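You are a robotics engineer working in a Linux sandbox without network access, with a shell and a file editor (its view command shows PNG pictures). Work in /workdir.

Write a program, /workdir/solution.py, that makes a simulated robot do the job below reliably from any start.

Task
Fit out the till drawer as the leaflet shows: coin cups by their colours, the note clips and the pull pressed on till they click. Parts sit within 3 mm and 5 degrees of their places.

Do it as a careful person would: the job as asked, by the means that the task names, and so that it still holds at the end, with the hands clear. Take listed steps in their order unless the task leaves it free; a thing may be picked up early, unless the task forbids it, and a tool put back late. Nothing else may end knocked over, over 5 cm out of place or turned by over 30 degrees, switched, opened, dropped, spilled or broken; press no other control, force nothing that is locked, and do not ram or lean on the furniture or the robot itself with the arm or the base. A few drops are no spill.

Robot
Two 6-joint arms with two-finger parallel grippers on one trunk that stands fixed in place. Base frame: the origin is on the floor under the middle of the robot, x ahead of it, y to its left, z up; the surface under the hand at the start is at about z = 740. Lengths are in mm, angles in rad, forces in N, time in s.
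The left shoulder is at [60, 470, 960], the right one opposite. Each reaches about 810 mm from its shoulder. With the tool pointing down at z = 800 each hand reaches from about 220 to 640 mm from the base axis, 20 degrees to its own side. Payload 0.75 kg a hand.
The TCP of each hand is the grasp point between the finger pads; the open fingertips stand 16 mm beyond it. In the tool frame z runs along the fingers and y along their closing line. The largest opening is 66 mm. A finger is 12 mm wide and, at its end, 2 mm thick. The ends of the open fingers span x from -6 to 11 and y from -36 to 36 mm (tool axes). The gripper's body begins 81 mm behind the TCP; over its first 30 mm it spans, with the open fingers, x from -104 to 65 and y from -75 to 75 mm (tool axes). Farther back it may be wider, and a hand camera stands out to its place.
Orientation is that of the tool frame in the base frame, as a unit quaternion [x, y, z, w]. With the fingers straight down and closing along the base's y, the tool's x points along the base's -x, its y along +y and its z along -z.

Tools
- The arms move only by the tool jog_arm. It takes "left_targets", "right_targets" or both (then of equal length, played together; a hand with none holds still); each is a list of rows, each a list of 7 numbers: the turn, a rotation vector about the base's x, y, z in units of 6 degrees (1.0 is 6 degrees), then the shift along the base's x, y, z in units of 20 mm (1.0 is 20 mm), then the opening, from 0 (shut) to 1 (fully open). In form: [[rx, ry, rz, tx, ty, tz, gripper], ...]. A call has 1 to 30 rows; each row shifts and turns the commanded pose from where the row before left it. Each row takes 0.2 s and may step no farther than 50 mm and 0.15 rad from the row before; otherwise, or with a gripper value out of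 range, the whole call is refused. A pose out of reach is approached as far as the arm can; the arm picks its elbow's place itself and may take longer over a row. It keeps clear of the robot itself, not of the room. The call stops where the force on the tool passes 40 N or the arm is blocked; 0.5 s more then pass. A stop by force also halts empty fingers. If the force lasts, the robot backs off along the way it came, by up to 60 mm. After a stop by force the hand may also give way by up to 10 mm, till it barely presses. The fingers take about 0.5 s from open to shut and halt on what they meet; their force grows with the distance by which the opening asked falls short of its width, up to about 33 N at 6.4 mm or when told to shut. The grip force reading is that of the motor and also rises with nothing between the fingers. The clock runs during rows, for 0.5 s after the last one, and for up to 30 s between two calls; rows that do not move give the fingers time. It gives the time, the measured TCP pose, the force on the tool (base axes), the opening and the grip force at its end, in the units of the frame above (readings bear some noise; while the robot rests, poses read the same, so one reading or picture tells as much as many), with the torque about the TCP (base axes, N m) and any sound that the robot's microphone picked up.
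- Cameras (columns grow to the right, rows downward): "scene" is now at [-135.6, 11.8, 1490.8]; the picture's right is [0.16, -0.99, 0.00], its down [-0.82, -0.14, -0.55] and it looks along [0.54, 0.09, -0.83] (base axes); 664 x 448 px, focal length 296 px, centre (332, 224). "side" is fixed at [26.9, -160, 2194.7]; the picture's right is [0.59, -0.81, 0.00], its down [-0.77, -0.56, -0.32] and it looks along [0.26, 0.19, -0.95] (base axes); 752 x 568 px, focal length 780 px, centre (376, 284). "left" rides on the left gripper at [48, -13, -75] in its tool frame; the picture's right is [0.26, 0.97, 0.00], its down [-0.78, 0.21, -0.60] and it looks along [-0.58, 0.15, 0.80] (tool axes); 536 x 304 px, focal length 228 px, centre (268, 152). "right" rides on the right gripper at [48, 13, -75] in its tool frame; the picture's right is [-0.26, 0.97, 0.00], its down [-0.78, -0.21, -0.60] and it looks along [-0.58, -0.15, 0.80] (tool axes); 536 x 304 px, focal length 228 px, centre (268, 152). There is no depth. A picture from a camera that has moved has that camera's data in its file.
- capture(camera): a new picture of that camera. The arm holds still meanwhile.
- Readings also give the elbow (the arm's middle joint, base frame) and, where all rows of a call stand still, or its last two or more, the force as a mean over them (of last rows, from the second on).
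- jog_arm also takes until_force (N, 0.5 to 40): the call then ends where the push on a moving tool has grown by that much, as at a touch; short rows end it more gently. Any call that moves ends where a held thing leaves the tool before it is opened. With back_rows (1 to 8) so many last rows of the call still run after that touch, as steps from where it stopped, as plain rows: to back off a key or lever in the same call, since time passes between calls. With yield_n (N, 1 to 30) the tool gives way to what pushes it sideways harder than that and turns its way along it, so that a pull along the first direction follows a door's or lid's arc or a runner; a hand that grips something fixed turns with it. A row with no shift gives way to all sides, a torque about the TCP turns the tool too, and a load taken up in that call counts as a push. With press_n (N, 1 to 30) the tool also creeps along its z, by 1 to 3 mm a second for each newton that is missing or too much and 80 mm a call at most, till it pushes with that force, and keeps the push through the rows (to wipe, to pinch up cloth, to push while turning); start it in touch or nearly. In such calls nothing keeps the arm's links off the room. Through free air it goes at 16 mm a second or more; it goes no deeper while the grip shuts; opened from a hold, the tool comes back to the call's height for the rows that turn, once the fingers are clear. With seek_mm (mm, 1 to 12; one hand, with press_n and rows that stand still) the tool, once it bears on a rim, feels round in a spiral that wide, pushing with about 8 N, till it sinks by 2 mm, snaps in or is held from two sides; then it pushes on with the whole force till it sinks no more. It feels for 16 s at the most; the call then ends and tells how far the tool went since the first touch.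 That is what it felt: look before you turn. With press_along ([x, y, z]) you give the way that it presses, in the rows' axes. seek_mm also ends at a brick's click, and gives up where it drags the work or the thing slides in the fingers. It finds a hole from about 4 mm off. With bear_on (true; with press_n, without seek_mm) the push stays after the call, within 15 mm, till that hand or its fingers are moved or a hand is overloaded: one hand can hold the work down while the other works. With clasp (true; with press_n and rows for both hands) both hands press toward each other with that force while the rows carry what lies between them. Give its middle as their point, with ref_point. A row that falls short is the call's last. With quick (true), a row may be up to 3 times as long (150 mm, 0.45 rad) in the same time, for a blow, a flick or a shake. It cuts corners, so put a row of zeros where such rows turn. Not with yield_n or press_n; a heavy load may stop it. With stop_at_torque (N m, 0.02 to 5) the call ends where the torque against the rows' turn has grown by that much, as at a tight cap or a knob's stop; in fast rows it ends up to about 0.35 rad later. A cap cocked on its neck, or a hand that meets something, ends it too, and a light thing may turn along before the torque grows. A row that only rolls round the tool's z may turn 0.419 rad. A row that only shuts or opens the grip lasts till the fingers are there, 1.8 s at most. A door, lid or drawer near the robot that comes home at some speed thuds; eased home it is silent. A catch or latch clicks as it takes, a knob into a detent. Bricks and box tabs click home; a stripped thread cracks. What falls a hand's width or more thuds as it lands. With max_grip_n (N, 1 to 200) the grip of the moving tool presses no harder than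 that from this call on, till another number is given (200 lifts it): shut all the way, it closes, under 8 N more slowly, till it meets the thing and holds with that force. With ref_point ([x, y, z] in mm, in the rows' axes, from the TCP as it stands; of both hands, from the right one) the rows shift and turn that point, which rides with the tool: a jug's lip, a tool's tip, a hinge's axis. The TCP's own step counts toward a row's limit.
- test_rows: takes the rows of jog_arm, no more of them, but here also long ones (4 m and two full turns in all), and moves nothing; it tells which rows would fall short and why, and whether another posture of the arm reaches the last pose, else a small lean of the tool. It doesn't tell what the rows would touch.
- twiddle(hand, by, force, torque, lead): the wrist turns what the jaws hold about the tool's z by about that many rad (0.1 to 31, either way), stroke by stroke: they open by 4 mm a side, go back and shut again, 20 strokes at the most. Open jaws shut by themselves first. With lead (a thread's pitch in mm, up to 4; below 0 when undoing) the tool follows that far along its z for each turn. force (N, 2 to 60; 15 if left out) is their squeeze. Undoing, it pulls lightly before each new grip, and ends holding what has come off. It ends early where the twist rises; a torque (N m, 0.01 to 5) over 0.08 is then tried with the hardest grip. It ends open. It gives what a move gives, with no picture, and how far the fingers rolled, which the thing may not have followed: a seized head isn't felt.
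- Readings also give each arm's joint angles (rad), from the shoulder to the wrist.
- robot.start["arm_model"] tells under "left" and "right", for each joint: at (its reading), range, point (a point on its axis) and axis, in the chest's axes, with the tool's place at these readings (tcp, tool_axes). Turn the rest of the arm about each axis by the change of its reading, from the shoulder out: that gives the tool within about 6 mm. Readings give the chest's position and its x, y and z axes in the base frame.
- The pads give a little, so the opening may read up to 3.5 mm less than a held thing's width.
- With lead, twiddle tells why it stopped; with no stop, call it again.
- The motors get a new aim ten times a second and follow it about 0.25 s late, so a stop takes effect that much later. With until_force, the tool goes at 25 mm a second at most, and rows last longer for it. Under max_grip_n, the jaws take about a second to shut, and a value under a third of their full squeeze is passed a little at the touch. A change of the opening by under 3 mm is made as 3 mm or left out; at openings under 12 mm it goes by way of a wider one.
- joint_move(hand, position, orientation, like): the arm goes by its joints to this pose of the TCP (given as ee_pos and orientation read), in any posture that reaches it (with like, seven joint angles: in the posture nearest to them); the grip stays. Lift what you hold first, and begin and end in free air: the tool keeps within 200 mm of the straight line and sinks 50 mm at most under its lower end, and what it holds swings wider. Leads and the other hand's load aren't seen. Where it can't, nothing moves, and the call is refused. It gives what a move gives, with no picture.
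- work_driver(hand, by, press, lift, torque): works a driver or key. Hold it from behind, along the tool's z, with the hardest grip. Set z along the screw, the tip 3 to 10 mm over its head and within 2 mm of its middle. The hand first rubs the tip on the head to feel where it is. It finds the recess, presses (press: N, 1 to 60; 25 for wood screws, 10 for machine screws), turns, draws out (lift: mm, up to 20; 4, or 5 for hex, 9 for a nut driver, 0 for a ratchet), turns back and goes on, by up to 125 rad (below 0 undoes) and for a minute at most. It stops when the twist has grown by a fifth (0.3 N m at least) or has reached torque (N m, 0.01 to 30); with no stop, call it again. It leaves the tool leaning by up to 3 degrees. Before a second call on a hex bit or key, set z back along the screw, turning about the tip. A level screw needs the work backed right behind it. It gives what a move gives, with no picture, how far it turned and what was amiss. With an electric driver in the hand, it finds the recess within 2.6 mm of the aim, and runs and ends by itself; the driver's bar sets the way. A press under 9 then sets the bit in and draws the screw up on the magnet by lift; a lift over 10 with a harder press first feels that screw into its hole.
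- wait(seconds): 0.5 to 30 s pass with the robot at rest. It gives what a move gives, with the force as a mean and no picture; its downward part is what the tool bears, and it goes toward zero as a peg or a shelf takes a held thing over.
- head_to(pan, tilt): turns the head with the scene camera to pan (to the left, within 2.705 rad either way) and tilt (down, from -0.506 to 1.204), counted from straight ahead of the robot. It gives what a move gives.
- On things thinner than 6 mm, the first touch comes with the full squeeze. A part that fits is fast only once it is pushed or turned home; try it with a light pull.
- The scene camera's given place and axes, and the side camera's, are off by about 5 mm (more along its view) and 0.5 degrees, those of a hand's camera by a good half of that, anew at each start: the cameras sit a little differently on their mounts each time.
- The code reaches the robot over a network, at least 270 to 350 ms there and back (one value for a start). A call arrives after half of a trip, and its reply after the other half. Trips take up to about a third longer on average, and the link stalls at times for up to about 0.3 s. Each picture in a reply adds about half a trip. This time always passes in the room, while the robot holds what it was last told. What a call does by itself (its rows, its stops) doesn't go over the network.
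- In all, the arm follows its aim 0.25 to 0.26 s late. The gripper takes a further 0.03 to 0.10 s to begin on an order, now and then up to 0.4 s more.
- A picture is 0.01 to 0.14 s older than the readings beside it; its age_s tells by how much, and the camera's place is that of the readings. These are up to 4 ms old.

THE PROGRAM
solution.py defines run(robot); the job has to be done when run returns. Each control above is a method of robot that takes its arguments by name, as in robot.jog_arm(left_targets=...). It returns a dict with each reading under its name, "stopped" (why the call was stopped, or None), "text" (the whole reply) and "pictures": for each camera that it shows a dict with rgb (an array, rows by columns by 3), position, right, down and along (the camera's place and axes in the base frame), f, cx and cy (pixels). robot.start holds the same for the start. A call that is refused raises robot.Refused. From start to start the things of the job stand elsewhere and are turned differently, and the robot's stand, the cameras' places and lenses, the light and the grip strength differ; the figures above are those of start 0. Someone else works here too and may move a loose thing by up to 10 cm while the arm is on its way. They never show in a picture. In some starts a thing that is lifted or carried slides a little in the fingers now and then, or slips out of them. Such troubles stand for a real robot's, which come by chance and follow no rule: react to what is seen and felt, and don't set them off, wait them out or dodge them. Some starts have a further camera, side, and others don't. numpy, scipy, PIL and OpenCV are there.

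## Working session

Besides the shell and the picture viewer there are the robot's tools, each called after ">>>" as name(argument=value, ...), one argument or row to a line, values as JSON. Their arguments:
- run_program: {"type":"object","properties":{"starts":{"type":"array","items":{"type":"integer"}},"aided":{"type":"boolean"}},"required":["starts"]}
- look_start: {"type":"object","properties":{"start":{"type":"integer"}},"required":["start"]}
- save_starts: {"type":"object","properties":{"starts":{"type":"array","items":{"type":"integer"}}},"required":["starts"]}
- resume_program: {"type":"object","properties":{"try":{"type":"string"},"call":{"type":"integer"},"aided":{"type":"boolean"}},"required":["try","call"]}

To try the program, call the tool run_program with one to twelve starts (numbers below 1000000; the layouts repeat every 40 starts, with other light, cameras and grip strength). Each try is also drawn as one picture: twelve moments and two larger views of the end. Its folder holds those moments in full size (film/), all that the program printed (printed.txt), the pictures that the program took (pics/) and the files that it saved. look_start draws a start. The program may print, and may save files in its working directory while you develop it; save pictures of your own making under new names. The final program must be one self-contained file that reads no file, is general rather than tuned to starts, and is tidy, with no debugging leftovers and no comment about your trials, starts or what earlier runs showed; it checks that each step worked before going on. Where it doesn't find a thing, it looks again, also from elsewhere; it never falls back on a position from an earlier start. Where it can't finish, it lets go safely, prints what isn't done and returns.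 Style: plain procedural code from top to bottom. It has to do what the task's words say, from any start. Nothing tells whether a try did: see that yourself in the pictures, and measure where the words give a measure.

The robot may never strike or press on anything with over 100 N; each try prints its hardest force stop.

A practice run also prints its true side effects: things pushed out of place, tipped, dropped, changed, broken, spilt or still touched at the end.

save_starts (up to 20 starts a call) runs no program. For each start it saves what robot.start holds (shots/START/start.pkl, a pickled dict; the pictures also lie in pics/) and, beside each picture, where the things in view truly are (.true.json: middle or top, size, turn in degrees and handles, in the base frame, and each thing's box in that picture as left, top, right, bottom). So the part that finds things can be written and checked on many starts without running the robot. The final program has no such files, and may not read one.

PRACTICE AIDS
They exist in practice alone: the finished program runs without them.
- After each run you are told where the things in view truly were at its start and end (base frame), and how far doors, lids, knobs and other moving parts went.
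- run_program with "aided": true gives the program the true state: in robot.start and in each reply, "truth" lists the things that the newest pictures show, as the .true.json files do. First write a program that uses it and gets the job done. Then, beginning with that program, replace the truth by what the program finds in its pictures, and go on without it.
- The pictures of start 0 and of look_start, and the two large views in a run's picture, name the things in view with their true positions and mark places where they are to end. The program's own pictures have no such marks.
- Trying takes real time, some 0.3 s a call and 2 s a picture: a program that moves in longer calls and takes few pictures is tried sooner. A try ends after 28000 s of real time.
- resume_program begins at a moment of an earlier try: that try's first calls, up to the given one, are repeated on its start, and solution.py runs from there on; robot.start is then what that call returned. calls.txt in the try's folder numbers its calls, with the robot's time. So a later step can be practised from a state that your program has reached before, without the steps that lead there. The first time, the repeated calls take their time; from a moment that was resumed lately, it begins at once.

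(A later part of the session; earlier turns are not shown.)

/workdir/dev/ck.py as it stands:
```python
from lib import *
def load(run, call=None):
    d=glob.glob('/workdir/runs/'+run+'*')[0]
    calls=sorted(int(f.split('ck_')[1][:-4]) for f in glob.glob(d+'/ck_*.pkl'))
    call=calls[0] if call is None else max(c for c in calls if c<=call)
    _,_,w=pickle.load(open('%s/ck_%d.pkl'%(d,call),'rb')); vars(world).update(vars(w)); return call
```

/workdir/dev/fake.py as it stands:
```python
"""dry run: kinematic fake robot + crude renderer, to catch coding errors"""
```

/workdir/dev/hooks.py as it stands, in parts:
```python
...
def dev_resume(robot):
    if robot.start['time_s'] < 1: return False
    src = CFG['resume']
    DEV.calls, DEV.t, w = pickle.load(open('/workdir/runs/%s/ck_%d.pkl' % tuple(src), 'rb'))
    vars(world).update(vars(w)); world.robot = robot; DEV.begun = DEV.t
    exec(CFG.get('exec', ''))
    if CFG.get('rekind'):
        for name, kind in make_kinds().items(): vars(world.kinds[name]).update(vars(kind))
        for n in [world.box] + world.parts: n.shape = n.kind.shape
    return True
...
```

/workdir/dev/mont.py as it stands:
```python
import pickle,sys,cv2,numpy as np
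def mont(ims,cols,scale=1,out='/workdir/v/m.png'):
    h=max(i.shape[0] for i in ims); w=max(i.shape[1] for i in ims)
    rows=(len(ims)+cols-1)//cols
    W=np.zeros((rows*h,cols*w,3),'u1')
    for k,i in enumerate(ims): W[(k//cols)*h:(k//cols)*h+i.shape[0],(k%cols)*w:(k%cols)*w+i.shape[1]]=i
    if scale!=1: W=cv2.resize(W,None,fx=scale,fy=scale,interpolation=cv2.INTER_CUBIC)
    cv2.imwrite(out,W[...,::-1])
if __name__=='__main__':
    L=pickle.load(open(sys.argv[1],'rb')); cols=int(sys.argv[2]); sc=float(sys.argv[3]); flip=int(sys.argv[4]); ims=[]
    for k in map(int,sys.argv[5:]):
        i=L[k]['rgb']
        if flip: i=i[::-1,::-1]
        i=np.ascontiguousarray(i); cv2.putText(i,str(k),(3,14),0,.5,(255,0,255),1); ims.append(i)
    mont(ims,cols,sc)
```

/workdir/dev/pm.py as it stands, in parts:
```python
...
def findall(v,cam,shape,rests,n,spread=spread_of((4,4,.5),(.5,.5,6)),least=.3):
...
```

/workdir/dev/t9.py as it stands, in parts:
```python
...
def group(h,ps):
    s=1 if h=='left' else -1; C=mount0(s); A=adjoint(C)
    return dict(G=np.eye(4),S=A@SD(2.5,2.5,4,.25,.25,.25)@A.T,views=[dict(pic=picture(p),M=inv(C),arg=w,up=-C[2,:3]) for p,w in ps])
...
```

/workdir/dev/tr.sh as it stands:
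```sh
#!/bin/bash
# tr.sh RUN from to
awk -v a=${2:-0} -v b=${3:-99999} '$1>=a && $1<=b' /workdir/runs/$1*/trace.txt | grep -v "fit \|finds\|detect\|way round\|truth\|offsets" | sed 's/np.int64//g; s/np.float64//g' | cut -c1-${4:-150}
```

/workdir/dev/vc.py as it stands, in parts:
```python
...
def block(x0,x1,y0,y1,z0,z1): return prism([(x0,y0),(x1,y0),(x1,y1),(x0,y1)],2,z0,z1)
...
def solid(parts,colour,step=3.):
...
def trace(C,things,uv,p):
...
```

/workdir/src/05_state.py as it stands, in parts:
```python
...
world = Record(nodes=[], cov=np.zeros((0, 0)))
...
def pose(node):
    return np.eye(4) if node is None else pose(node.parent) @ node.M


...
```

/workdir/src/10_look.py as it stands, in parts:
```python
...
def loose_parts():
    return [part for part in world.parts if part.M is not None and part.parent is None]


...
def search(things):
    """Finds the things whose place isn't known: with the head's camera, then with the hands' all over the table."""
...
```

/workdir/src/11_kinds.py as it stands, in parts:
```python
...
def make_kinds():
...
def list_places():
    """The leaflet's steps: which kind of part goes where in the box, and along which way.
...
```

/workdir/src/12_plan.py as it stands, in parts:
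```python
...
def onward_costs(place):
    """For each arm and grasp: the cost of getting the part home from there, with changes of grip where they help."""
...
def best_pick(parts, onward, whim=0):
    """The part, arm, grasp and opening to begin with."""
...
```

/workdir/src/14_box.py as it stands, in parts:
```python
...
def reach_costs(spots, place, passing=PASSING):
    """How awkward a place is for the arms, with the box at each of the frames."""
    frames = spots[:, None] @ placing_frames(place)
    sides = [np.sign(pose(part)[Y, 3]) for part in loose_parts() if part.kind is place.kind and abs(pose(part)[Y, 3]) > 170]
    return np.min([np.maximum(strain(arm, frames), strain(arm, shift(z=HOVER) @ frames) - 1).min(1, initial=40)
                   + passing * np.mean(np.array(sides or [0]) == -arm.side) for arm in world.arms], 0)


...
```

```bash
cd /workdir/dev && wc fake.py && cat > t41.py <<'E'
from ck import *
import types
def dev_note(*a): print(*a)
import lib; lib.dev_note=dev_note
def fresh():
    for name, kind in make_kinds().items(): vars(world.kinds[name]).update(vars(kind))
    for n in [world.box] + world.parts: n.shape = n.kind.shape
    for p,q in zip(world.places,list_places()):
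        part=p.part; vars(p).update(vars(q)); p.part=part
    world.box_room = solid([block(-175, 175, -170, 140, 0, 60)], 'birch', 40)
if __name__=='__main__':
  for run,call in [('022_start40',169),('022_start42',369),('022_start55',109)]:
    load(run,call); fresh(); print(run,pose(world.box)[:2,3])
    for k in (14,15,16,17,18):
        place=world.places[k]; t=time.time(); on=onward_costs(place); g=place.kind.grasps
        print(k,len(g.costs),on.min(1),(on<6).sum(1),reach_costs(pose(world.box)[None],place,0),round(time.time()-t,2))
    place=world.places[15]; on=onward_costs(place)
    for p in loose_parts():
        if p.name=='note clip':
            try: print(pose(p)[:3,3],end=' '); best_pick([p],on)
            except Trouble as e: pass
E
python3 t41.py
```

```text
 1 12 77 fake.py
022_start40 [425.12  -1.78]
14 266 [0.64 6.64] [11  0] [0.6] 0.04
15 266 [1.84 7.84] [9 0] [1.29] 0.01
16 266 [7.34 1.34] [0 9] [1.28] 0.01
17 266 [6.64 0.64] [ 0 11] [0.33] 0.01
18 256 [1.96 1.81] [26 30] [0.01] 0.09
[616.92 227.8  767.09] pick cost 5.794661610927051 ['note clip', 'left'] [np.int64(28), 13]
[609.63 309.86 749.95] pick cost 16.46281542169397 ['note clip', 'left'] [np.int64(195), 13]
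[579.01 456.04 750.2 ] pick cost 15.034354716850984 ['note clip', 'left'] [np.int64(61), 13]
[726.47 291.82 749.68] pick cost 22.97555310319239 ['note clip', 'left'] [np.int64(80), 13]
022_start42 [380.8  -70.46]
14 266 [7.09 1.09] [ 0 21] [0.02] 0.04
15 266 [6.02 0.02] [ 0 28] [0.02] 0.01
16 266 [4.86 0.03] [ 2 27] [0.03] 0.02
17 266 [4.32 0.04] [ 1 24] [0.02] 0.02
18 256 [2.07 8.12] [36  0] [0.04] 0.08
[621.15 300.29 750.48] pick cost 12.107000147712832 ['note clip', 'left'] [np.int64(62), 13]
[563.47 106.03 766.77] pick cost 12.098155666852952 ['note clip', 'left'] [np.int64(222), 13]
[563.09 407.33 750.14] pick cost 8.136061314542166 ['note clip', 'left'] [np.int64(195), 13]
022_start55 [405.19  55.95]
14 266 [0.2  0.03] [ 6 23] [0.03] 0.05
15 266 [0.01 0.02] [18 17] [0.01] 0.02
16 266 [0.01 0.16] [24  9] [0.01] 0.02
17 266 [0.01 0.95] [24  4] [0.01] 0.02
18 256 [0.6  6.61] [42  0] [0.98] 0.06
[670.16 392.33 749.7 ] pick cost 9.827790436476677 ['note clip', 'left'] [np.int64(62), 13]
[573.02 400.1  767.38] pick cost 0.1577820754925198 ['note clip', 'left'] [np.int64(53), 13]
[498.37 417.3  749.91] pick cost 8.11516664872485 ['note clip', 'left'] [np.int64(259), 13]
[503.25 338.68 749.9 ] pick cost 8.049257712293059 ['note clip', 'left'] [np.int64(259), 13]
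```

>>> run_program(
  starts=[80,82,90,95,96,83,84,85],
  aided=true,
)

```text
start 80: the program ran to its end; ended at 1546 s after 881 calls; force stops 0; side effects: none; picture: runs/023_start80/film.png
truly, at the start (base frame, mm): till drawer box middle [541.0, -10.0, 767.0], turned -89.0 degrees; long divider middle [445.0, -248.0, 757.0], turned -5.0 degrees; long divider middle [441.0, -286.0, 757.0], turned -5.0 degrees; short divider middle [438.0, -324.0, 757.0], turned -5.0 degrees; short divider middle [434.0, -362.0, 757.0], turned -5.0 degrees; short divider middle [430.0, -400.0, 757.0], turned -5.0 degrees; oak front middle [449.0, -205.0, 767.0], turned 175.0 degrees; coin cup middle [412.0, 365.0, 760.0], turned -59.0 degrees; coin cup middle [412.0, 497.0, 760.0], turned 122.0 degrees; coin cup middle [333.0, 151.0, 760.0], turned -86.0 degrees; coin cup middle [351.0, 301.0, 760.0], turned -64.0 degrees; coin cup middle [493.0, 420.0, 760.0], turned -150.0 degrees; coin cup middle [331.0, 374.0, 760.0], turned 58.0 degrees; coin cup middle [360.0, 232.0, 760.0], turned -104.0 degrees; coin cup middle [452.0, 216.0, 760.0], turned -107.0 degrees; brass pull middle [346.0, 53.0, 748.0], turned -91.0 degrees
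truly, at the end (base frame, mm): till drawer box middle [464.0, 17.0, 767.0], turned -78.0 degrees; long divider middle [385.0, 0.0, 761.0], turned 102.0 degrees; long divider middle [440.0, 12.0, 761.0], turned -78.0 degrees; short divider middle [455.0, 89.0, 761.0], turned 12.0 degrees; short divider middle [470.0, 18.0, 761.0], turned 12.0 degrees; short divider middle [452.0, -388.0, 757.0], turned -1.0 degrees; oak front middle [362.0, -5.0, 771.0], turned -78.0 degrees; coin cup middle [393.0, 96.0, 768.0], turned -78.0 degrees; coin cup middle [401.0, 58.0, 768.0], turned 102.0 degrees; coin cup middle [386.0, 128.0, 768.0], turned -78.0 degrees; coin cup middle [408.0, 26.0, 768.0], turned -78.0 degrees; coin cup middle [416.0, -13.0, 768.0], turned 102.0 degrees; coin cup middle [423.0, -44.0, 768.0], turned 102.0 degrees; coin cup middle [431.0, -82.0, 768.0], turned 102.0 degrees; coin cup middle [438.0, -114.0, 768.0], turned -78.0 degrees; brass pull middle [349.0, -8.0, 771.0], turned -78.0 degrees
SURVEY t=116 b 2 d 2 d 3 d? 2 d? 3 d 4 f 2 c 2 c 1 c 1 c 2 c 2 c 1 c 2 c 2 p 2 unknown: []
0:297 1:347 2:439 3:502 4!!:514 5:584 6:630 7:670 8:736 9:776 10:819 11:870 12:934 13:1017 14:1059 15:1174 16:1277 17!!:1360 18:1540

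start 82: the program ran to its end; ended at 1645 s after 1013 calls; force stops 1, the hardest at 40 N; side effects: none; picture: runs/023_start82/film.png
truly, at the start (base frame, mm): till drawer box middle [483.0, -128.0, 767.0], turned 167.0 degrees; long divider middle [403.0, -370.0, 757.0], turned -5.0 degrees; long divider middle [400.0, -407.0, 757.0], turned -5.0 degrees; short divider middle [397.0, -445.0, 757.0], turned -5.0 degrees; short divider middle [394.0, -483.0, 757.0], turned -5.0 degrees; short divider middle [391.0, -521.0, 757.0], turned -5.0 degrees; oak front middle [407.0, -327.0, 767.0], turned 175.0 degrees; coin cup middle [385.0, 243.0, 760.0], turned -85.0 degrees; coin cup middle [356.0, 325.0, 760.0], turned -4.0 degrees; coin cup middle [423.0, 53.0, 760.0], turned 62.0 degrees; coin cup middle [320.0, 165.0, 760.0], turned -104.0 degrees; coin cup middle [436.0, 377.0, 760.0], turned -80.0 degrees; coin cup middle [292.0, 301.0, 760.0], turned 32.0 degrees; coin cup middle [323.0, 95.0, 760.0], turned -76.0 degrees; coin cup middle [474.0, 207.0, 760.0], turned -159.0 degrees; brass pull middle [283.0, -28.0, 748.0], turned -83.0 degrees
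truly, at the end (base frame, mm): till drawer box middle [431.0, -67.0, 767.0], turned -173.0 degrees; long divider middle [421.0, 14.0, 761.0], turned -173.0 degrees; long divider middle [428.0, -42.0, 761.0], turned 7.0 degrees; short divider middle [360.0, -82.0, 761.0], turned -83.0 degrees; short divider middle [432.0, -73.0, 761.0], turned -83.0 degrees; short divider middle [503.0, -65.0, 761.0], turned -83.0 degrees; oak front middle [418.0, 38.0, 771.0], turned -173.0 degrees; coin cup middle [477.0, -8.0, 768.0], turned -173.0 degrees; coin cup middle [549.0, 0.0, 768.0], turned -173.0 degrees; coin cup middle [516.0, -3.0, 768.0], turned 7.0 degrees; coin cup middle [445.0, -12.0, 768.0], turned -173.0 degrees; coin cup middle [373.0, -20.0, 768.0], turned 7.0 degrees; coin cup middle [405.0, -16.0, 768.0], turned -173.0 degrees; coin cup middle [301.0, -29.0, 768.0], turned 7.0 degrees; coin cup middle [333.0, -25.0, 768.0], turned -173.0 degrees; brass pull middle [417.0, 51.0, 771.0], turned -173.0 degrees
SURVEY t=80 b 5 d? 6 d 6 d? 6 d? 6 d? 7 f 6 c 4 c? 4 c 4 c 5 c 4 c? 4 c 5 c 4 p 4 unknown: []
0:223 1:312 2:377 3:426 4:480 5:774 6:825 7:874 8:945 9:989 10:1056 11:1103 12:1145 13:1185 14:1254 15:1333 16:1435 17:1544 18:1638

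start 90: the program ran to its end; ended at 1679 s after 944 calls; force stops 0; side effects: none; picture: runs/023_start90/film.png
truly, at the start (base frame, mm): till drawer box middle [481.0, -107.0, 767.0], turned -16.0 degrees; long divider middle [390.0, -330.0, 757.0], turned -5.0 degrees; long divider middle [386.0, -368.0, 757.0], turned -5.0 degrees; short divider middle [383.0, -406.0, 757.0], turned -5.0 degrees; short divider middle [395.0, -445.0, 757.0], turned -5.0 degrees; short divider middle [376.0, -481.0, 757.0], turned -5.0 degrees; oak front middle [394.0, -287.0, 767.0], turned 175.0 degrees; coin cup middle [392.0, 320.0, 760.0], turned -120.0 degrees; coin cup middle [320.0, 463.0, 760.0], turned 90.0 degrees; coin cup middle [454.0, 95.0, 760.0], turned 17.0 degrees; coin cup middle [383.0, 112.0, 760.0], turned -122.0 degrees; coin cup middle [396.0, 425.0, 760.0], turned 75.0 degrees; coin cup middle [308.0, 223.0, 760.0], turned -64.0 degrees; coin cup middle [282.0, 132.0, 760.0], turned -134.0 degrees; coin cup middle [424.0, 208.0, 760.0], turned -112.0 degrees; brass pull middle [274.0, 30.0, 748.0], turned -76.0 degrees
truly, at the end (base frame, mm): till drawer box middle [449.0, -83.0, 767.0], turned -28.0 degrees; long divider middle [410.0, -154.0, 761.0], turned -28.0 degrees; long divider middle [437.0, -105.0, 761.0], turned -28.0 degrees; short divider middle [515.0, -112.0, 761.0], turned 61.0 degrees; short divider middle [451.0, -78.0, 761.0], turned 61.0 degrees; short divider middle [388.0, -44.0, 761.0], turned 61.0 degrees; oak front middle [399.0, -175.0, 771.0], turned -28.0 degrees; coin cup middle [377.0, -104.0, 768.0], turned -28.0 degrees; coin cup middle [343.0, -86.0, 768.0], turned 152.0 degrees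; coin cup middle [314.0, -71.0, 768.0], turned -28.0 degrees; coin cup middle [406.0, -120.0, 768.0], turned 152.0 degrees; coin cup middle [469.0, -154.0, 768.0], turned 152.0 degrees; coin cup middle [441.0, -139.0, 768.0], turned 152.0 degrees; coin cup middle [534.0, -189.0, 768.0], turned 151.0 degrees; coin cup middle [505.0, -173.0, 768.0], turned -29.0 degrees; brass pull middle [394.0, -194.0, 755.0], turned -29.0 degrees
SURVEY t=86 b 2 d 2 d 2 d 3 d? 3 d? 3 f? 3 c 1 c 2 c 2 c 2 c 1 c 2 c 2 c 2 p 2 unknown: []
0:207 1:296 2:344 3:403 4:454 5:533 6:650 7:742 8:798 9:857 10:944 11:1025 12:1100 13:1172 14:1226 15:1277 16:1360 17:1584 18!!:1674

start 95: the program ran to its end; ended at 1850 s after 1012 calls; force stops 1, the hardest at 40 N; side effects: none; picture: runs/023_start95/film.png
truly, at the start (base frame, mm): till drawer box middle [536.0, 59.0, 767.0], turned 93.0 degrees; long divider middle [502.0, -206.0, 757.0], turned 6.0 degrees; long divider middle [506.0, -244.0, 757.0], turned 6.0 degrees; short divider middle [510.0, -282.0, 757.0], turned 6.0 degrees; short divider middle [514.0, -319.0, 757.0], turned 6.0 degrees; short divider middle [518.0, -357.0, 757.0], turned 6.0 degrees; oak front middle [504.0, -163.0, 767.0], turned -174.0 degrees; coin cup middle [382.0, 397.0, 760.0], turned -125.0 degrees; coin cup middle [426.0, 562.0, 760.0], turned 179.0 degrees; coin cup middle [424.0, 272.0, 760.0], turned -92.0 degrees; coin cup middle [311.0, 319.0, 760.0], turned -81.0 degrees; coin cup middle [336.0, 486.0, 760.0], turned 141.0 degrees; coin cup middle [289.0, 403.0, 760.0], turned 48.0 degrees; coin cup middle [353.0, 175.0, 760.0], turned -114.0 degrees; coin cup middle [398.0, 337.0, 760.0], turned -80.0 degrees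; brass pull middle [319.0, 34.0, 748.0], turned -80.0 degrees
truly, at the end (base frame, mm): till drawer box middle [388.0, 100.0, 767.0], turned 98.0 degrees; long divider middle [468.0, 111.0, 761.0], turned -82.0 degrees; long divider middle [412.0, 104.0, 761.0], turned 98.0 degrees; short divider middle [382.0, 100.0, 761.0], turned -172.0 degrees; short divider middle [372.0, 171.0, 761.0], turned -172.0 degrees; short divider middle [391.0, 28.0, 761.0], turned -172.0 degrees; oak front middle [491.0, 113.0, 771.0], turned 98.0 degrees; coin cup middle [447.0, 56.0, 768.0], turned -83.0 degrees; coin cup middle [456.0, -15.0, 768.0], turned -83.0 degrees; coin cup middle [452.0, 17.0, 768.0], turned 98.0 degrees; coin cup middle [437.0, 128.0, 768.0], turned -82.0 degrees; coin cup middle [443.0, 88.0, 768.0], turned 98.0 degrees; coin cup middle [433.0, 160.0, 768.0], turned -82.0 degrees; coin cup middle [423.0, 231.0, 768.0], turned -83.0 degrees; coin cup middle [428.0, 199.0, 768.0], turned -83.0 degrees; brass pull middle [512.0, 118.0, 750.0], turned 98.0 degrees
SURVEY t=76 b 10 d 11 d 12 d? 12 d? 12 d? 12 f? 11 c 9 c 9 c 10 c 8 c 8 c? 8 c 9 c 9 p 9 unknown: []
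0:286 1:377 2:589 3:703 4:804 5:918 6:1015 7:1066 8:1164 9:1218 10:1263 11:1337 12:1384 13:1419 14:1476 15:1523 16:1622 17:1741 18!!:1845

start 96: the program crashed; ended at 203 s after 107 calls; force stops 0; side effects: none; picture: runs/023_start96/film.png
truly, at the start (base frame, mm): till drawer box middle [483.0, -106.0, 767.0], turned -6.0 degrees; long divider middle [393.0, -364.0, 757.0], turned -6.0 degrees; long divider middle [387.0, -402.0, 757.0], turned -6.0 degrees; short divider middle [385.0, -440.0, 757.0], turned -6.0 degrees; short divider middle [381.0, -478.0, 757.0], turned -6.0 degrees; short divider middle [376.0, -515.0, 757.0], turned -6.0 degrees; oak front middle [396.0, -265.0, 763.0], turned 178.0 degrees; coin cup middle [450.0, 267.0, 760.0], turned -99.0 degrees; coin cup middle [462.0, 351.0, 760.0], turned 80.0 degrees; coin cup middle [437.0, 64.0, 760.0], turned -95.0 degrees; coin cup middle [307.0, 173.0, 760.0], turned -115.0 degrees; coin cup middle [368.0, 392.0, 760.0], turned 162.0 degrees; coin cup middle [342.0, 245.0, 760.0], turned -103.0 degrees; coin cup middle [309.0, 108.0, 760.0], turned 79.0 degrees; coin cup middle [519.0, 53.0, 760.0], turned 80.0 degrees; brass pull middle [288.0, -61.0, 748.0], turned -81.0 degrees
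truly, at the end (base frame, mm): till drawer box middle [440.0, -29.0, 767.0], turned -24.0 degrees; long divider middle [393.0, -364.0, 757.0], turned -6.0 degrees; long divider middle [387.0, -402.0, 757.0], turned -6.0 degrees; short divider middle [385.0, -440.0, 757.0], turned -6.0 degrees; short divider middle [381.0, -478.0, 757.0], turned -6.0 degrees; short divider middle [376.0, -515.0, 757.0], turned -6.0 degrees; oak front middle [396.0, -265.0, 763.0], turned 178.0 degrees; coin cup middle [450.0, 267.0, 760.0], turned -99.0 degrees; coin cup middle [462.0, 351.0, 760.0], turned 80.0 degrees; coin cup middle [416.0, 174.0, 760.0], turned -77.0 degrees; coin cup middle [307.0, 173.0, 760.0], turned -115.0 degrees; coin cup middle [368.0, 392.0, 760.0], turned 162.0 degrees; coin cup middle [342.0, 245.0, 760.0], turned -103.0 degrees; coin cup middle [294.0, 112.0, 760.0], turned 81.0 degrees; coin cup middle [691.0, 310.0, 760.0], turned 68.0 degrees; brass pull middle [284.0, -556.0, 748.0], turned 37.0 degrees
SURVEY t=97 b 2 d 3 d 3 d? 3 d? 3 d? 3 f? 2 c 4 c 4 c 3 c 4 c 3 c 3 c 64 c 3 p 2 unknown: []
CRASH File "solution.py", line 2092, in advance
    return put_away(arm)
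  File "solution.py", line 1576, in put_away
    for k in np.argsort(part.kind.rest_costs[:, grasp_of(part)]):
                        ^^^^^^^^^^^^^^^^^^^^
AttributeError: 'types.SimpleNamespace' object has no attribute 'rest_costs'

CRASH File "solution.py", line 2092, in advance
    return put_away(arm)
  File "solution.py", line 1576, in put_away
    for k in np.argsort(part.kind.rest_costs[:, grasp_of(part)]):
                        ^^^^^^^^^^^^^^^^^^^^
AttributeError: 'types.SimpleNamespace' object has no attribute 'rest_costs'

CRASH File "solution.py", line 2092, in advance
    return put_away(arm)
  File "solution.py", line 1576, in put_away
    for k in np.argsort(part.kind.rest_costs[:, grasp_of(part)]):
                        ^^^^^^^^^^^^^^^^^^^^
AttributeError: 'types.SimpleNamespace' object has no attribute 'rest_costs'

0!!:202 1!!:202 2!!:202
Traceback (most recent call last):
  File "solution.py", line 2222, in run
    any(try_to(rest_arms) for _ in range(3))
    ~~~^^^^^^^^^^^^^^^^^^^^^^^^^^^^^^^^^^^^^
  File "solution.py", line 2222, in <genexpr>
    any(try_to(rest_arms) for _ in range(3))
        ~~~~~~^^^^^^^^^^^
  File "solution.py", line 2055, in try_to
    return action()
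  File "solution.py", line 2053, in <lambda>
    for action in (lambda: step(*details), recover, recover):
                           ~~~~^^^^^^^^^^
  File "solution.py", line 2107, in rest_arms
    put_away(arm)
    ~~~~~~~~^^^^^
  File "solution.py", line 1576, in put_away
    for k in np.argsort(part.kind.rest_costs[:, grasp_of(part)]):
                        ^^^^^^^^^^^^^^^^^^^^
AttributeError: 'types.SimpleNamespace' object has no attribute 'rest_costs'

start 83: the program crashed; ended at 429 s after 250 calls; force stops 0; side effects: till cross1 is still touched; picture: runs/023_start83/film.png
truly, at the start (base frame, mm): till drawer box middle [554.0, 1.0, 767.0], turned -96.0 degrees; long divider middle [448.0, -268.0, 757.0], turned 0.0 degrees; long divider middle [448.0, -306.0, 757.0], turned 0.0 degrees; short divider middle [447.0, -344.0, 757.0], turned 0.0 degrees; short divider middle [447.0, -382.0, 757.0], turned 0.0 degrees; short divider middle [447.0, -420.0, 757.0], turned 0.0 degrees; oak front middle [448.0, -225.0, 767.0], turned 180.0 degrees; coin cup middle [397.0, 355.0, 760.0], turned -71.0 degrees; coin cup middle [391.0, 446.0, 760.0], turned 164.0 degrees; coin cup middle [440.0, 203.0, 760.0], turned -94.0 degrees; coin cup middle [310.0, 312.0, 760.0], turned -79.0 degrees; coin cup middle [398.0, 516.0, 760.0], turned -101.0 degrees; coin cup middle [316.0, 421.0, 760.0], turned -135.0 degrees; coin cup middle [308.0, 136.0, 760.0], turned -145.0 degrees; coin cup middle [389.0, 283.0, 760.0], turned -118.0 degrees; brass pull middle [303.0, -11.0, 748.0], turned -84.0 degrees
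truly, at the end (base frame, mm): till drawer box middle [351.0, 653.0, 784.0], turned 40.0 degrees; long divider middle [367.0, 633.0, 779.0], turned -140.0 degrees; long divider middle [352.0, 564.0, 1006.0], turned -150.0 degrees; short divider middle [447.0, -344.0, 757.0], turned 0.0 degrees; short divider middle [447.0, -382.0, 757.0], turned 0.0 degrees; short divider middle [447.0, -420.0, 757.0], turned 0.0 degrees; oak front middle [448.0, -225.0, 767.0], turned 180.0 degrees; coin cup middle [397.0, 355.0, 760.0], turned -71.0 degrees; coin cup middle [391.0, 446.0, 760.0], turned 164.0 degrees; coin cup middle [440.0, 203.0, 760.0], turned -94.0 degrees; coin cup middle [310.0, 312.0, 760.0], turned -79.0 degrees; coin cup middle [396.0, 495.0, 760.0], turned -88.0 degrees; coin cup middle [316.0, 421.0, 760.0], turned -135.0 degrees; coin cup middle [312.0, 244.0, 760.0], turned 117.0 degrees; coin cup middle [389.0, 283.0, 760.0], turned -118.0 degrees; brass pull middle [502.0, 476.0, 748.0], turned 9.0 degrees
SURVEY t=78 b 6 d? 4 d 3 d? 2 d 2 d 2 f? 3 c 7 c 8 c 6 c 7 c 8 c 7 c 5 c 7 p 5 unknown: []
CRASH .py", line 335, in pose
    return np.eye(4) if node is None else pose(node.parent) @ node.M
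                                          ~~~~~~~~~~~~~~~~~~^~~~~~~~
ValueError: matmul: Input operand 1 does not have enough dimensions (has 0, gufunc core with signature (n?,k),(k,m?)->(n?,m?) requires 1)

CRASH .py", line 335, in pose
    return np.eye(4) if node is None else pose(node.parent) @ node.M
                                          ~~~~~~~~~~~~~~~~~~^~~~~~~~
ValueError: matmul: Input operand 1 does not have enough dimensions (has 0, gufunc core with signature (n?,k),(k,m?)->(n?,m?) requires 1)

CRASH .py", line 335, in pose
    return np.eye(4) if node is None else pose(node.parent) @ node.M
                                          ~~~~~~~~~~~~~~~~~~^~~~~~~~
ValueError: matmul: Input operand 1 does not have enough dimensions (has 0, gufunc core with signature (n?,k),(k,m?)->(n?,m?) requires 1)

0:245 1!!:427 2!!:427 3!!:427
Traceback (most recent call last):
  File "solution.py", line 2222, in run
    any(try_to(rest_arms) for _ in range(3))
    ~~~^^^^^^^^^^^^^^^^^^^^^^^^^^^^^^^^^^^^^
  File "solution.py", line 2222, in <genexpr>
    any(try_to(rest_arms) for _ in range(3))
        ~~~~~~^^^^^^^^^^^
  File "solution.py", line 2055, in try_to
    return action()
  File "solution.py", line 2053, in <lambda>
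    for action in (lambda: step(*details), recover, recover):
                           ~~~~^^^^^^^^^^
  File "solution.py", line 2107, in rest_arms
    put_away(arm)
    ~~~~~~~~^^^^^
  File "solution.py", line 1577, in put_away
    M = free_spot(arm, part.kind.rests[k], arm, inv(part.M), part.width, [(world.box_room, pose(world.box))])
                                                                                           ~~~~^^^^^^^^^^^
  File "solution.py", line 335, in pose
    return np.eye(4) if node is None else pose(node.parent) @ node.M
                                          ~~~~~~~~~~~~~~~~~~^~~~~~~~
ValueError: matmul: Input operand 1 does not have enough dimensions (has 0, gufunc core with signature (n?,k),(k,m?)->(n?,m?) requires 1)

start 84: the program ran to its end; ended at 1305 s after 705 calls; force stops 1, the hardest at 40 N; side effects: till cross0 is still touched; picture: runs/023_start84/film.png
truly, at the start (base frame, mm): till drawer box middle [547.0, -42.0, 767.0], turned -92.0 degrees; long divider middle [513.0, -280.0, 757.0], turned -2.0 degrees; long divider middle [512.0, -318.0, 757.0], turned -2.0 degrees; short divider middle [510.0, -356.0, 757.0], turned -2.0 degrees; short divider middle [509.0, -394.0, 757.0], turned -2.0 degrees; short divider middle [508.0, -432.0, 757.0], turned -2.0 degrees; oak front middle [515.0, -237.0, 767.0], turned 178.0 degrees; coin cup middle [529.0, 330.0, 760.0], turned -1.0 degrees; coin cup middle [434.0, 523.0, 760.0], turned 153.0 degrees; coin cup middle [466.0, 194.0, 760.0], turned -179.0 degrees; coin cup middle [397.0, 278.0, 760.0], turned -18.0 degrees; coin cup middle [619.0, 493.0, 760.0], turned 9.0 degrees; coin cup middle [454.0, 441.0, 760.0], turned -34.0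 degrees; coin cup middle [405.0, 164.0, 760.0], turned -97.0 degrees; coin cup middle [470.0, 265.0, 760.0], turned -104.0 degrees; brass pull middle [383.0, 45.0, 748.0], turned -91.0 degrees
truly, at the end (base frame, mm): till drawer box middle [480.0, -504.0, 785.0], turned -171.0 degrees; long divider middle [400.0, -606.0, 1009.0], turned 149.0 degrees; long divider middle [476.0, -479.0, 784.0], turned 9.0 degrees; short divider middle [511.0, -356.0, 757.0], turned -2.0 degrees; short divider middle [512.0, -372.0, 757.0], turned -2.0 degrees; short divider middle [503.0, -432.0, 757.0], turned -2.0 degrees; oak front middle [515.0, -240.0, 768.0], turned 178.0 degrees; coin cup middle [529.0, 330.0, 760.0], turned -1.0 degrees; coin cup middle [434.0, 523.0, 760.0], turned 153.0 degrees; coin cup middle [466.0, 194.0, 760.0], turned -179.0 degrees; coin cup middle [397.0, 278.0, 760.0], turned -18.0 degrees; coin cup middle [619.0, 493.0, 760.0], turned 9.0 degrees; coin cup middle [454.0, 441.0, 760.0], turned -34.0 degrees; coin cup middle [417.0, 356.0, 760.0], turned -22.0 degrees; coin cup middle [470.0, 265.0, 760.0], turned -104.0 degrees; brass pull middle [332.0, -45.0, 748.0], turned -89.0 degrees
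SURVEY t=83 b 3 d? 4 d 4 d? 4 d? 4 d? 4 f 3 c 3 c 4 c 2 c 2 c 5 c 4 c 1 c 2 p 1 unknown: []
0!!:679 1!!:1181 2!!:1300

start 85: the program crashed; ended at 492 s after 285 calls; force stops 0; side effects: till box is still touched; till cross0 is still touched; picture: runs/023_start85/film.png
truly, at the start (base frame, mm): till drawer box middle [568.0, -48.0, 767.0], turned -87.0 degrees; long divider middle [518.0, -294.0, 757.0], turned 2.0 degrees; long divider middle [519.0, -332.0, 757.0], turned 2.0 degrees; short divider middle [521.0, -370.0, 757.0], turned 2.0 degrees; short divider middle [522.0, -408.0, 757.0], turned 2.0 degrees; short divider middle [524.0, -446.0, 757.0], turned 2.0 degrees; oak front middle [516.0, -251.0, 767.0], turned -178.0 degrees; coin cup middle [438.0, 345.0, 760.0], turned -108.0 degrees; coin cup middle [338.0, 367.0, 760.0], turned -64.0 degrees; coin cup middle [514.0, 148.0, 760.0], turned -85.0 degrees; coin cup middle [344.0, 235.0, 760.0], turned -120.0 degrees; coin cup middle [413.0, 423.0, 760.0], turned -54.0 degrees; coin cup middle [356.0, 297.0, 760.0], turned -96.0 degrees; coin cup middle [387.0, 140.0, 760.0], turned -69.0 degrees; coin cup middle [424.0, 230.0, 760.0], turned -106.0 degrees; brass pull middle [391.0, 29.0, 748.0], turned -94.0 degrees
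truly, at the end (base frame, mm): till drawer box middle [310.0, 638.0, 825.0], turned 31.0 degrees; long divider middle [338.0, 574.0, 999.0], turned -150.0 degrees; long divider middle [320.0, 617.0, 814.0], turned -149.0 degrees; short divider middle [521.0, -370.0, 757.0], turned 2.0 degrees; short divider middle [522.0, -408.0, 757.0], turned 2.0 degrees; short divider middle [524.0, -446.0, 757.0], turned 2.0 degrees; oak front middle [516.0, -251.0, 767.0], turned -178.0 degrees; coin cup middle [438.0, 345.0, 760.0], turned -108.0 degrees; coin cup middle [338.0, 367.0, 760.0], turned -64.0 degrees; coin cup middle [514.0, 405.0, 760.0], turned 2.0 degrees; coin cup middle [344.0, 235.0, 760.0], turned -120.0 degrees; coin cup middle [413.0, 423.0, 760.0], turned -54.0 degrees; coin cup middle [356.0, 297.0, 760.0], turned -96.0 degrees; coin cup middle [333.0, 447.0, 760.0], turned -19.0 degrees; coin cup middle [424.0, 230.0, 760.0], turned -106.0 degrees; brass pull middle [521.0, 500.0, 748.0], turned 2.0 degrees
SURVEY t=117 b 7 d? 5 d 4 d? 4 d? 4 d 3 f 5 c 11 c 10 c 10 c 10 c 11 c 10 c 9 c 10 p 9 unknown: []
CRASH .py", line 335, in pose
    return np.eye(4) if node is None else pose(node.parent) @ node.M
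                                          ~~~~~~~~~~~~~~~~~~^~~~~~~~
ValueError: matmul: Input operand 1 does not have enough dimensions (has 0, gufunc core with signature (n?,k),(k,m?)->(n?,m?) requires 1)

CRASH .py", line 335, in pose
    return np.eye(4) if node is None else pose(node.parent) @ node.M
                                          ~~~~~~~~~~~~~~~~~~^~~~~~~~
ValueError: matmul: Input operand 1 does not have enough dimensions (has 0, gufunc core with signature (n?,k),(k,m?)->(n?,m?) requires 1)

CRASH .py", line 335, in pose
    return np.eye(4) if node is None else pose(node.parent) @ node.M
                                          ~~~~~~~~~~~~~~~~~~^~~~~~~~
ValueError: matmul: Input operand 1 does not have enough dimensions (has 0, gufunc core with signature (n?,k),(k,m?)->(n?,m?) requires 1)

0:284 1!!:490 2!!:490 3!!:490
Traceback (most recent call last):
  File "solution.py", line 2222, in run
    any(try_to(rest_arms) for _ in range(3))
    ~~~^^^^^^^^^^^^^^^^^^^^^^^^^^^^^^^^^^^^^
  File "solution.py", line 2222, in <genexpr>
    any(try_to(rest_arms) for _ in range(3))
        ~~~~~~^^^^^^^^^^^
  File "solution.py", line 2055, in try_to
    return action()
  File "solution.py", line 2053, in <lambda>
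    for action in (lambda: step(*details), recover, recover):
                           ~~~~^^^^^^^^^^
  File "solution.py", line 2107, in rest_arms
    put_away(arm)
    ~~~~~~~~^^^^^
  File "solution.py", line 1577, in put_away
    M = free_spot(arm, part.kind.rests[k], arm, inv(part.M), part.width, [(world.box_room, pose(world.box))])
                                                                                           ~~~~^^^^^^^^^^^
  File "solution.py", line 335, in pose
    return np.eye(4) if node is None else pose(node.parent) @ node.M
                                          ~~~~~~~~~~~~~~~~~~^~~~~~~~
ValueError: matmul: Input operand 1 does not have enough dimensions (has 0, gufunc core with signature (n?,k),(k,m?)->(n?,m?) requires 1)
```

```bash
cd /workdir/dev; ./tr.sh 023_start83 0 9999 110 | grep -v "doubt\|aim" | sed -n '/STEP 1 /,$p' | head -42; echo; ./tr.sh 023_start84 0 9999 110 | grep -v "doubt" | sed -n '/STEP 0 /,$p' | head -40
```

```text
144 245 STEP 1 long divider cpu 16 real 197
144 245 pick cost 0.09 ['long divider', 'right'] [(148), 13]
153 261 closed right long divider 6.0 5.2
154 263 direct [0.58 0.02]
154 263 change 12.15 inf
169 288 pressed 38.78 [0.5, -1.1, 3.7]
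171 288 height [-0.71 -0.23 34.96] [ 0.02  0.88 41.97]
172 295 pressed 18.27 [-1.9, -4.8, 16.8]
174 295 height [-2.44  0.03  0.22] [ 2.33  0.92 32.97]
175 298 eased False [1.5, 1.8, 1.2] 32.65
186 315 RESULT long divider True False [-2.28  0.15  0.6 ] [ 2.7   0.73 34.5 ]
201 343 RESULT long divider True False [-3.23 -0.    0.03] [ 1.78  1.18 34.05]
216 370 RESULT long divider True False [-3.14  0.    0.07] [ 1.53  1.46 32.36]
231 396 RESULT long divider True False [-2.26  0.17 -0.31] [ 2.57  0.92 32.87]
231 396 pick cost 0.72 ['long divider', 'left'] [(169), 13]
239 413 closed left long divider 6.0 4.9
240 415 direct [0.35 0.01]
240 415 change 12.14 inf
245 419 TROUBLE the box is not where it was
248 427 CRASH Traceback (most recent call last):
248 427 STEP 2 short divider cpu 21 real 346
249 427 CRASH Traceback (most recent call last):
249 427 STEP 3 short divider cpu 21 real 347
250 427 CRASH Traceback (most recent call last):
250 427 STEP -1 pull cpu 21 real 349

113 224 STEP 0 long divider cpu 16 real 164
113 224 pick cost 0.46 ['long divider', 'right'] [(146), 13]
121 240 closed right long divider 6.0 5.1
122 242 direct [ inf 0.23]
122 242 change 12.37 inf
131 256 aim [-1.98  0.58 49.84] [-1.72  3.05 52.01]
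134 260 aim [-1.1   0.83 49.72] [-0.93  1.13 51.45]
136 264 aim [-0.98 -1.29 48.57] [-0.88  0.09 49.35]
138 267 aim [ 1.16 -0.78 48.88] [ 1.18 -0.49 48.96]
140 271 aim [ 0.59 -0.86 48.36] [ 0.7  -0.74 49.6 ]
141 273 pressed 38.63 [-3.4, -2.8, 3.0]
143 273 height [-0.24 -2.09 37.88] [-0.18 -1.8  38.45]
144 280 pressed 19.62 [-5.5, -7.7, 14.1]
146 280 height [-2.88 -0.25  2.73] [ 1.09  1.08 31.3 ]
147 284 eased False [-0.9, -0.7, 2.1] 31.09
158 300 RESULT long divider True False [-3.03 -0.24 -0.01] [ 1.87  0.48 33.52]
173 331 RESULT long divider True False [-2.72 -0.26 -0.13] [ 2.3   0.73 34.  ]
188 359 RESULT long divider True False [-2.57 -0.12  0.44] [ 2.04  1.05 32.48]
203 387 RESULT long divider True False [-2.69 -0.13 -0.32] [ 2.2   1.23 33.16]
203 387 pick cost 1.27 ['long divider', 'right'] [(125), 13]
210 398 closed right long divider 6.0 5.1
211 400 direct [inf 1.3]
211 400 change 13.09 inf
220 416 aim [-1.21 -1.86 47.24] [-0.65 -0.64 52.69]
223 420 aim [ 1.05  1.74 49.92] [ 1.22  3.71 51.33]
225 424 aim [ 1.22 -0.97 48.64] [ 1.26 -0.58 49.01]
227 427 aim [ 2.66 -0.65 44.93] [ 2.91 -0.43 47.7 ]
229 431 aim [ 0.68  0.24 47.35] [ 0.77  0.95 48.16]
230 434 pressed 41.46 [0.7, 0.0, 5.2]
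232 434 height [-0.46 -1.28 29.32] [ 2.17  2.53 49.64]
241 445 aim [-0.34  1.07 52.04] [-0.08  1.33 54.85]
244 449 aim [-0.92 -1.18 51.01] [-0.89 -0.62 51.2 ]
246 453 aim [-0.2  -1.27 47.67] [-0.13 -1.04 48.43]
248 456 aim [ 0.93  0.53 48.01] [ 0.97  1.08 48.4 ]
250 460 aim [ 1.63  0.89 47.78] [ 1.64  0.97 47.91]
252 463 aim [ 1.39 -0.97 47.19] [ 1.5   0.45 48.09]
254 466 aim [ 1.52 -0.52 47.51] [ 1.53 -0.11 47.57]
255 469 pressed 39.8 [-2.0, -1.9, 4.4]
257 469 height [ 0.48 -0.31 27.64] [ 3.15  0.38 48.77]
266 482 aim [ 0.16  0.47 52.77] [ 0.25  1.25 53.64]
```

```bash
cd /workdir/dev && awk '$1>=140 && $1<=146' ../runs/023_start84/trace.txt | grep -v "way round" | cut -c1-110; echo; awk '$1>=168 && $1<=174' ../runs/023_start83/trace.txt | grep -v "way round"| cut -c1-110; echo; ./tr.sh 023_start85 0 9999 110 | grep -v "doubt\|aim" | sed -n '/STEP 1 /,$p' | grep "pressed\|height" | head; python3 ov.py 023_start84 2 .6 142 143 145 146
```

```text
140 271     fit r box  n147 s0.61 w0.57 u0 d0.2 
140 271 aim [ 0.59 -0.86 48.36] [ 0.7  -0.74 49.6 ]
140 271     truth before till drawer box [1.6 2.5 0. ] -89.0 0
140 271     truth before long divider [ 1.8  4.  -0. ] 91.0 2
141 273 pressed 38.63 [-3.4, -2.8, 3.0]
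142 273     fit r box  n130 s0.61 w0.57 u0 d0.3 
142 273     fit r long divider  n44 s0.64 w0.57 u0 d0.7 
143 273     fit l box  n304 s0.80 w0.78 u1 d0.4 
143 273     fit l long divider  n138 s0.76 w0.69 u0 d0.1 
143 273 height [-0.24 -2.09 37.88] [-0.18 -1.8  38.45]
143 273     truth pressed till drawer box [1.6 2.7 0. ] -89.0 0
143 273     truth pressed long divider [1.7 5.  0.2] 91.0 3
144 280 pressed 19.62 [-5.5, -7.7, 14.1]
145 280     fit r box  n104 s0.59 w0.56 u0 d0.3 
145 280     fit r box again n103 s0.60 w0.56 u0 d0.4 
145 280     fit r long divider  n45 s0.47 w0.42 u2 d0.4 
145 280     fit r long divider again n50 s0.63 w0.57 u4 d1.8 
146 280     fit l box  n262 s0.78 w0.76 u0 d0.3 
146 280     fit l long divider  n130 s0.76 w0.67 u0 d0.2 
146 280 height [-2.88 -0.25  2.73] [ 1.09  1.08 31.3 ]
146 280     truth pressed till drawer box [1.6 2.8 0. ] -89.0 0
146 280     truth pressed long divider [2.  3.9 0. ] 91.0 7

168 285     fit l box  n204 s0.75 w0.72 u1 d0.3 
168 285     fit l long divider  n79 s0.75 w0.69 u1 d0.3 
168 285 aim [ 0.21 -0.43 48.55] [ 0.26  0.61 48.92]
168 285     truth before till drawer box [-5.   2.3  0.1] -87.0 0
168 285     truth before long divider [-5.   1.5 -0.4] 93.0 0
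168 285     truth before long divider [-4.8  1.5  0.8] 93.0 1
169 288 pressed 38.78 [0.5, -1.1, 3.7]
170 288     fit r box  n88 s0.64 w0.56 u1 d0.7 
170 288     fit r long divider  n47 s0.74 w0.70 u1 d0.6 
171 288     fit l box  n204 s0.75 w0.71 u0 d0.5 
171 288     fit l long divider  n81 s0.73 w0.66 u1 d0.3 
171 288 height [-0.71 -0.23 34.96] [ 0.02  0.88 41.97]
171 288     truth pressed till drawer box [-5.   2.3  0.1] -87.0 0
171 288     truth pressed long divider [-4.9  1.5 -0.4] 93.0 0
171 288     truth pressed long divider [-4.5  2.2 -0.4] 93.0 1
172 295 pressed 18.27 [-1.9, -4.8, 16.8]
173 295     fit r long divider  n51 s0.74 w0.69 u3 d0.9 
174 295     fit l box  n215 s0.74 w0.70 u1 d0.9 
174 295     fit l long divider  n78 s0.64 w0.46 u5 d1.5 
174 295     fit l long divider again n78 s0.66 w0.50 u2 d1.7 
174 295     fit l long divider again n77 s0.66 w0.47 u0 d3.2 
174 295 height [-2.44  0.03  0.22] [ 2.33  0.92 32.97]
174 295     truth pressed till drawer box [-4.5  1.9  0.1] -87.0 0
174 295     truth pressed long divider [-5.4  2.2 -0.4] 93.0 0
174 295     truth pressed long divider [-4.9  1.6 -0.3] 93.0 7

187 338 pressed 42.43 [-0.7, -0.8, 6.0]
189 338 height [-0.71  0.   42.35] [-0.7   0.52 42.43]
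204 358 pressed 37.41 [-2.3, -3.7, 2.7]
206 358 height [ 0.09 -0.04 32.8 ] [ 0.94  0.27 40.96]
207 364 pressed 21.07 [-1.9, -2.2, 13.2]
209 364 height [ 2.4   0.84 17.63] [ 3.59  1.01 28.59]
```

View /workdir/v/m.png

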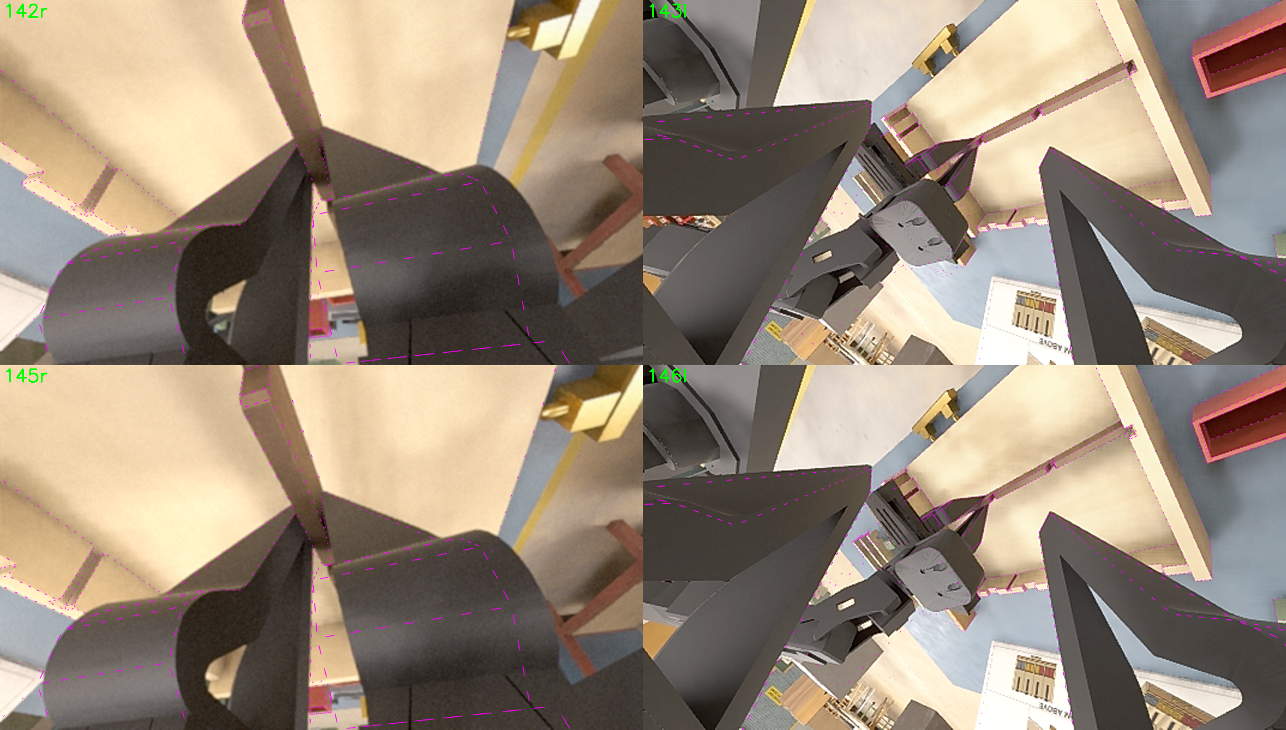

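```bash
cd /workdir/dev && cat > st.py <<'E'
"""st.py RUNPREFIX steps... : one compact line per step"""
import sys,glob,re
want=[int(a) for a in sys.argv[2:]]
for d in sorted(glob.glob('/workdir/runs/'+sys.argv[1]+'*')):
    k=-3; out={}
    for l in open(d+'/trace.txt'):
        w=l.split()
        if len(w)<3 or not w[0].isdigit(): continue
        nums=[float(x) for x in re.findall(r'-?\d+\.?\d*',' '.join(w[3:]).replace('np.int64','').replace('np.float64',''))]
        o=out.setdefault(k,[]); t=w[2]; ax=1 if k==18 else 2
        if t=='STEP': k=int(w[3]); out.setdefault(k,[]).append('@'+w[0])
        elif t=='aim':
            if o and o[-1].startswith('a') and o[-1][1:].isdigit(): o[-1]='a%d'%(int(o[-1][1:])+1)
            else: o.append('a1')
        elif t=='height': o.append('%.0f/%.0f'%(nums[ax],nums[3+ax]))
        elif t=='RESULT': o.append('R%s(%.0f/%.0f)'%('' if w[-7:].count('None')==0 else '?',nums[ax],nums[3+ax]))
        elif t=='closed': o.append('%s%s'%(w[3][0].upper(),w[-2].replace('.0','')) + ('' if abs(float(w[-2])-float(w[-1])-.9)<.8 else '=%s'%w[-1]))
        elif t=='TROUBLE':
            s='!'+' '.join(w[3:9])
            if not o or not o[-1].endswith(s+'!'): o.append('[%s]%s!'%(w[0],s))
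        elif t=='CRASH': o.append('CRASH')
        elif t=='slid': o.append('SLID%.0f'%max(abs(nums[0]),abs(nums[1])))
        elif t=='MARK': o.append(' '.join(w[3:]))
        elif t=='reply' and 'heard' in l: o.append('*'+re.search(r"'heard': '([^']*)",l).group(1))
    for k,o in out.items():
        if (not want or k in want) and o: print(d.split('start')[1],k,' '.join(o))
E
python3 st.py 023 -2 0 1 2 3 4 5 | cut -c1-330
```

```text
80 -2 @61 L49 L49 L10 SLID2
80 0 @119 R6 a5 38/39 -3/3 R(0/1)
80 1 @164 R6 a1 35/36 -3/-0 R(-0/0)
80 2 @195 R6 [206]!a part slipped out of the! R6 L6 a2 -1/0 R(0/0)
80 3 @249 R6 a3 -5/0 R(-0/0)
80 4 @286 [290]!no way to take a short!
80 5 @290 R12 a3 37/37 -2/1 R(0/2)
82 -2 @44 L49 L10 SLID3
82 0 @88 R6 a2 37/38 -2/0 R(-0/-0)
82 1 @123 R6 a6 36/43 a2 38/38 -1/0 R(0/0)
82 2 @181 R6 a3 0/1 R(-1/0)
82 3 @222 R6 a2 -0/0 R(-3/0)
82 4 @252 R6 a5 -2/2 R(-4/0)
82 5 @287 R12 a2 44/47 a3 36/44 a3 38/46 a3 36/44 a2 36/44 a2 44/44 [395]!the front does not go in! a4 44/45 a6 38/44 a6 45/45 a3 38/46 a5 45/46 a3 38/39 -0/-0 R(-0/1)
83 -2 @44 L49 L10 SLID2
83 0 @88 R6 a3 34/44 a4 36/42 -1/-0 R(-1/-0)
83 1 @144 R6 a2 35/42 0/33 R(1/34) R(0/34) R(0/32) R(-0/33) L6 [245]!the box is not where it! CRASH
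83 2 @248 CRASH
83 3 @249 CRASH
84 -2 @42 L49 [65]!the pull is not where it! L16.4 SLID2 SLID2
84 0 @113 R6 a5 38/38 3/31 R(-0/34) R(-0/34) R(0/32) R(-0/33) R6 a5 29/50 a7 28/49 a5 27/47 a5 34/42 a4 37/39 25/26 R(26/26) R(26/26) R(25/26) R(1/8) [380]!no way to take a long!
84 1 @380 R6 a5 37/43 a5 35/41 17/40 R(2/35) R(0/35) R(0/33) R(0/33) R6 [505]!the box is not where it! *thud L6 R6 a1 [550]!the box is not where it! L6 R6 a1 [594]!stopped in row 9 (right hand):! L6 R6 [626]!the box is not where it!
84 2 @646 [704]!no free spot for the long!
85 -2 @57 L49 L49 L10 SLID2
85 0 @115 R6 a4 37/38 -2/1 R(-0/-0)
85 1 @154 R6 a6 42/42 a3 33/41 18/29 R(1/36) R(1/33) R(1/33) R(1/32) L6 [280]!the box is not where it! CRASH
85 2 @283 CRASH
85 3 @284 CRASH
90 -2 @50 SLID1
90 0 @65 R6 a3 35/42 a7 37/38 -2/-0 R(0/0)
90 1 @125 R6 a4 31/42 a5 37/37 -1/-0 R(-0/-0)
90 2 @184 R6 a2 -1/-0 R(-1/0)
90 3 @214 R6 a6 -1/1 R(-1/1)
90 4 @252 R6 a2 -1/-1 R(-0/0)
90 5 @283 R12 a3 36/38 -1/-0 R(1/2)
95 -2 @44 L49 L49 L16.4 L10 SLID2
95 0 @117 R6 a2 37/38 -3/1 R(-0/-0)
95 1 @154 R6 L6 a1 36/37 -1/0 R(-1/0)
95 2 @200 R6 a5 1/20 -2/21 a4 1/19 -2/21 a2 5/14 4/15 a4 0/1 R(-3/-0)
95 3 @309 R6 L6 a1 -1/0 R(-0/0)
95 4 @367 R6 L6 a5 -2/-0 R(-0/0)
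95 5 @420 R12 L12 a4 35/36 -2/-2 R(-1/-0)
96 -2 @53 L49 L32 R10 [90]!no free spot for the pull! *thud SLID2
96 0 @107 CRASH
96 1 @107 CRASH
96 2 @107 CRASH
```

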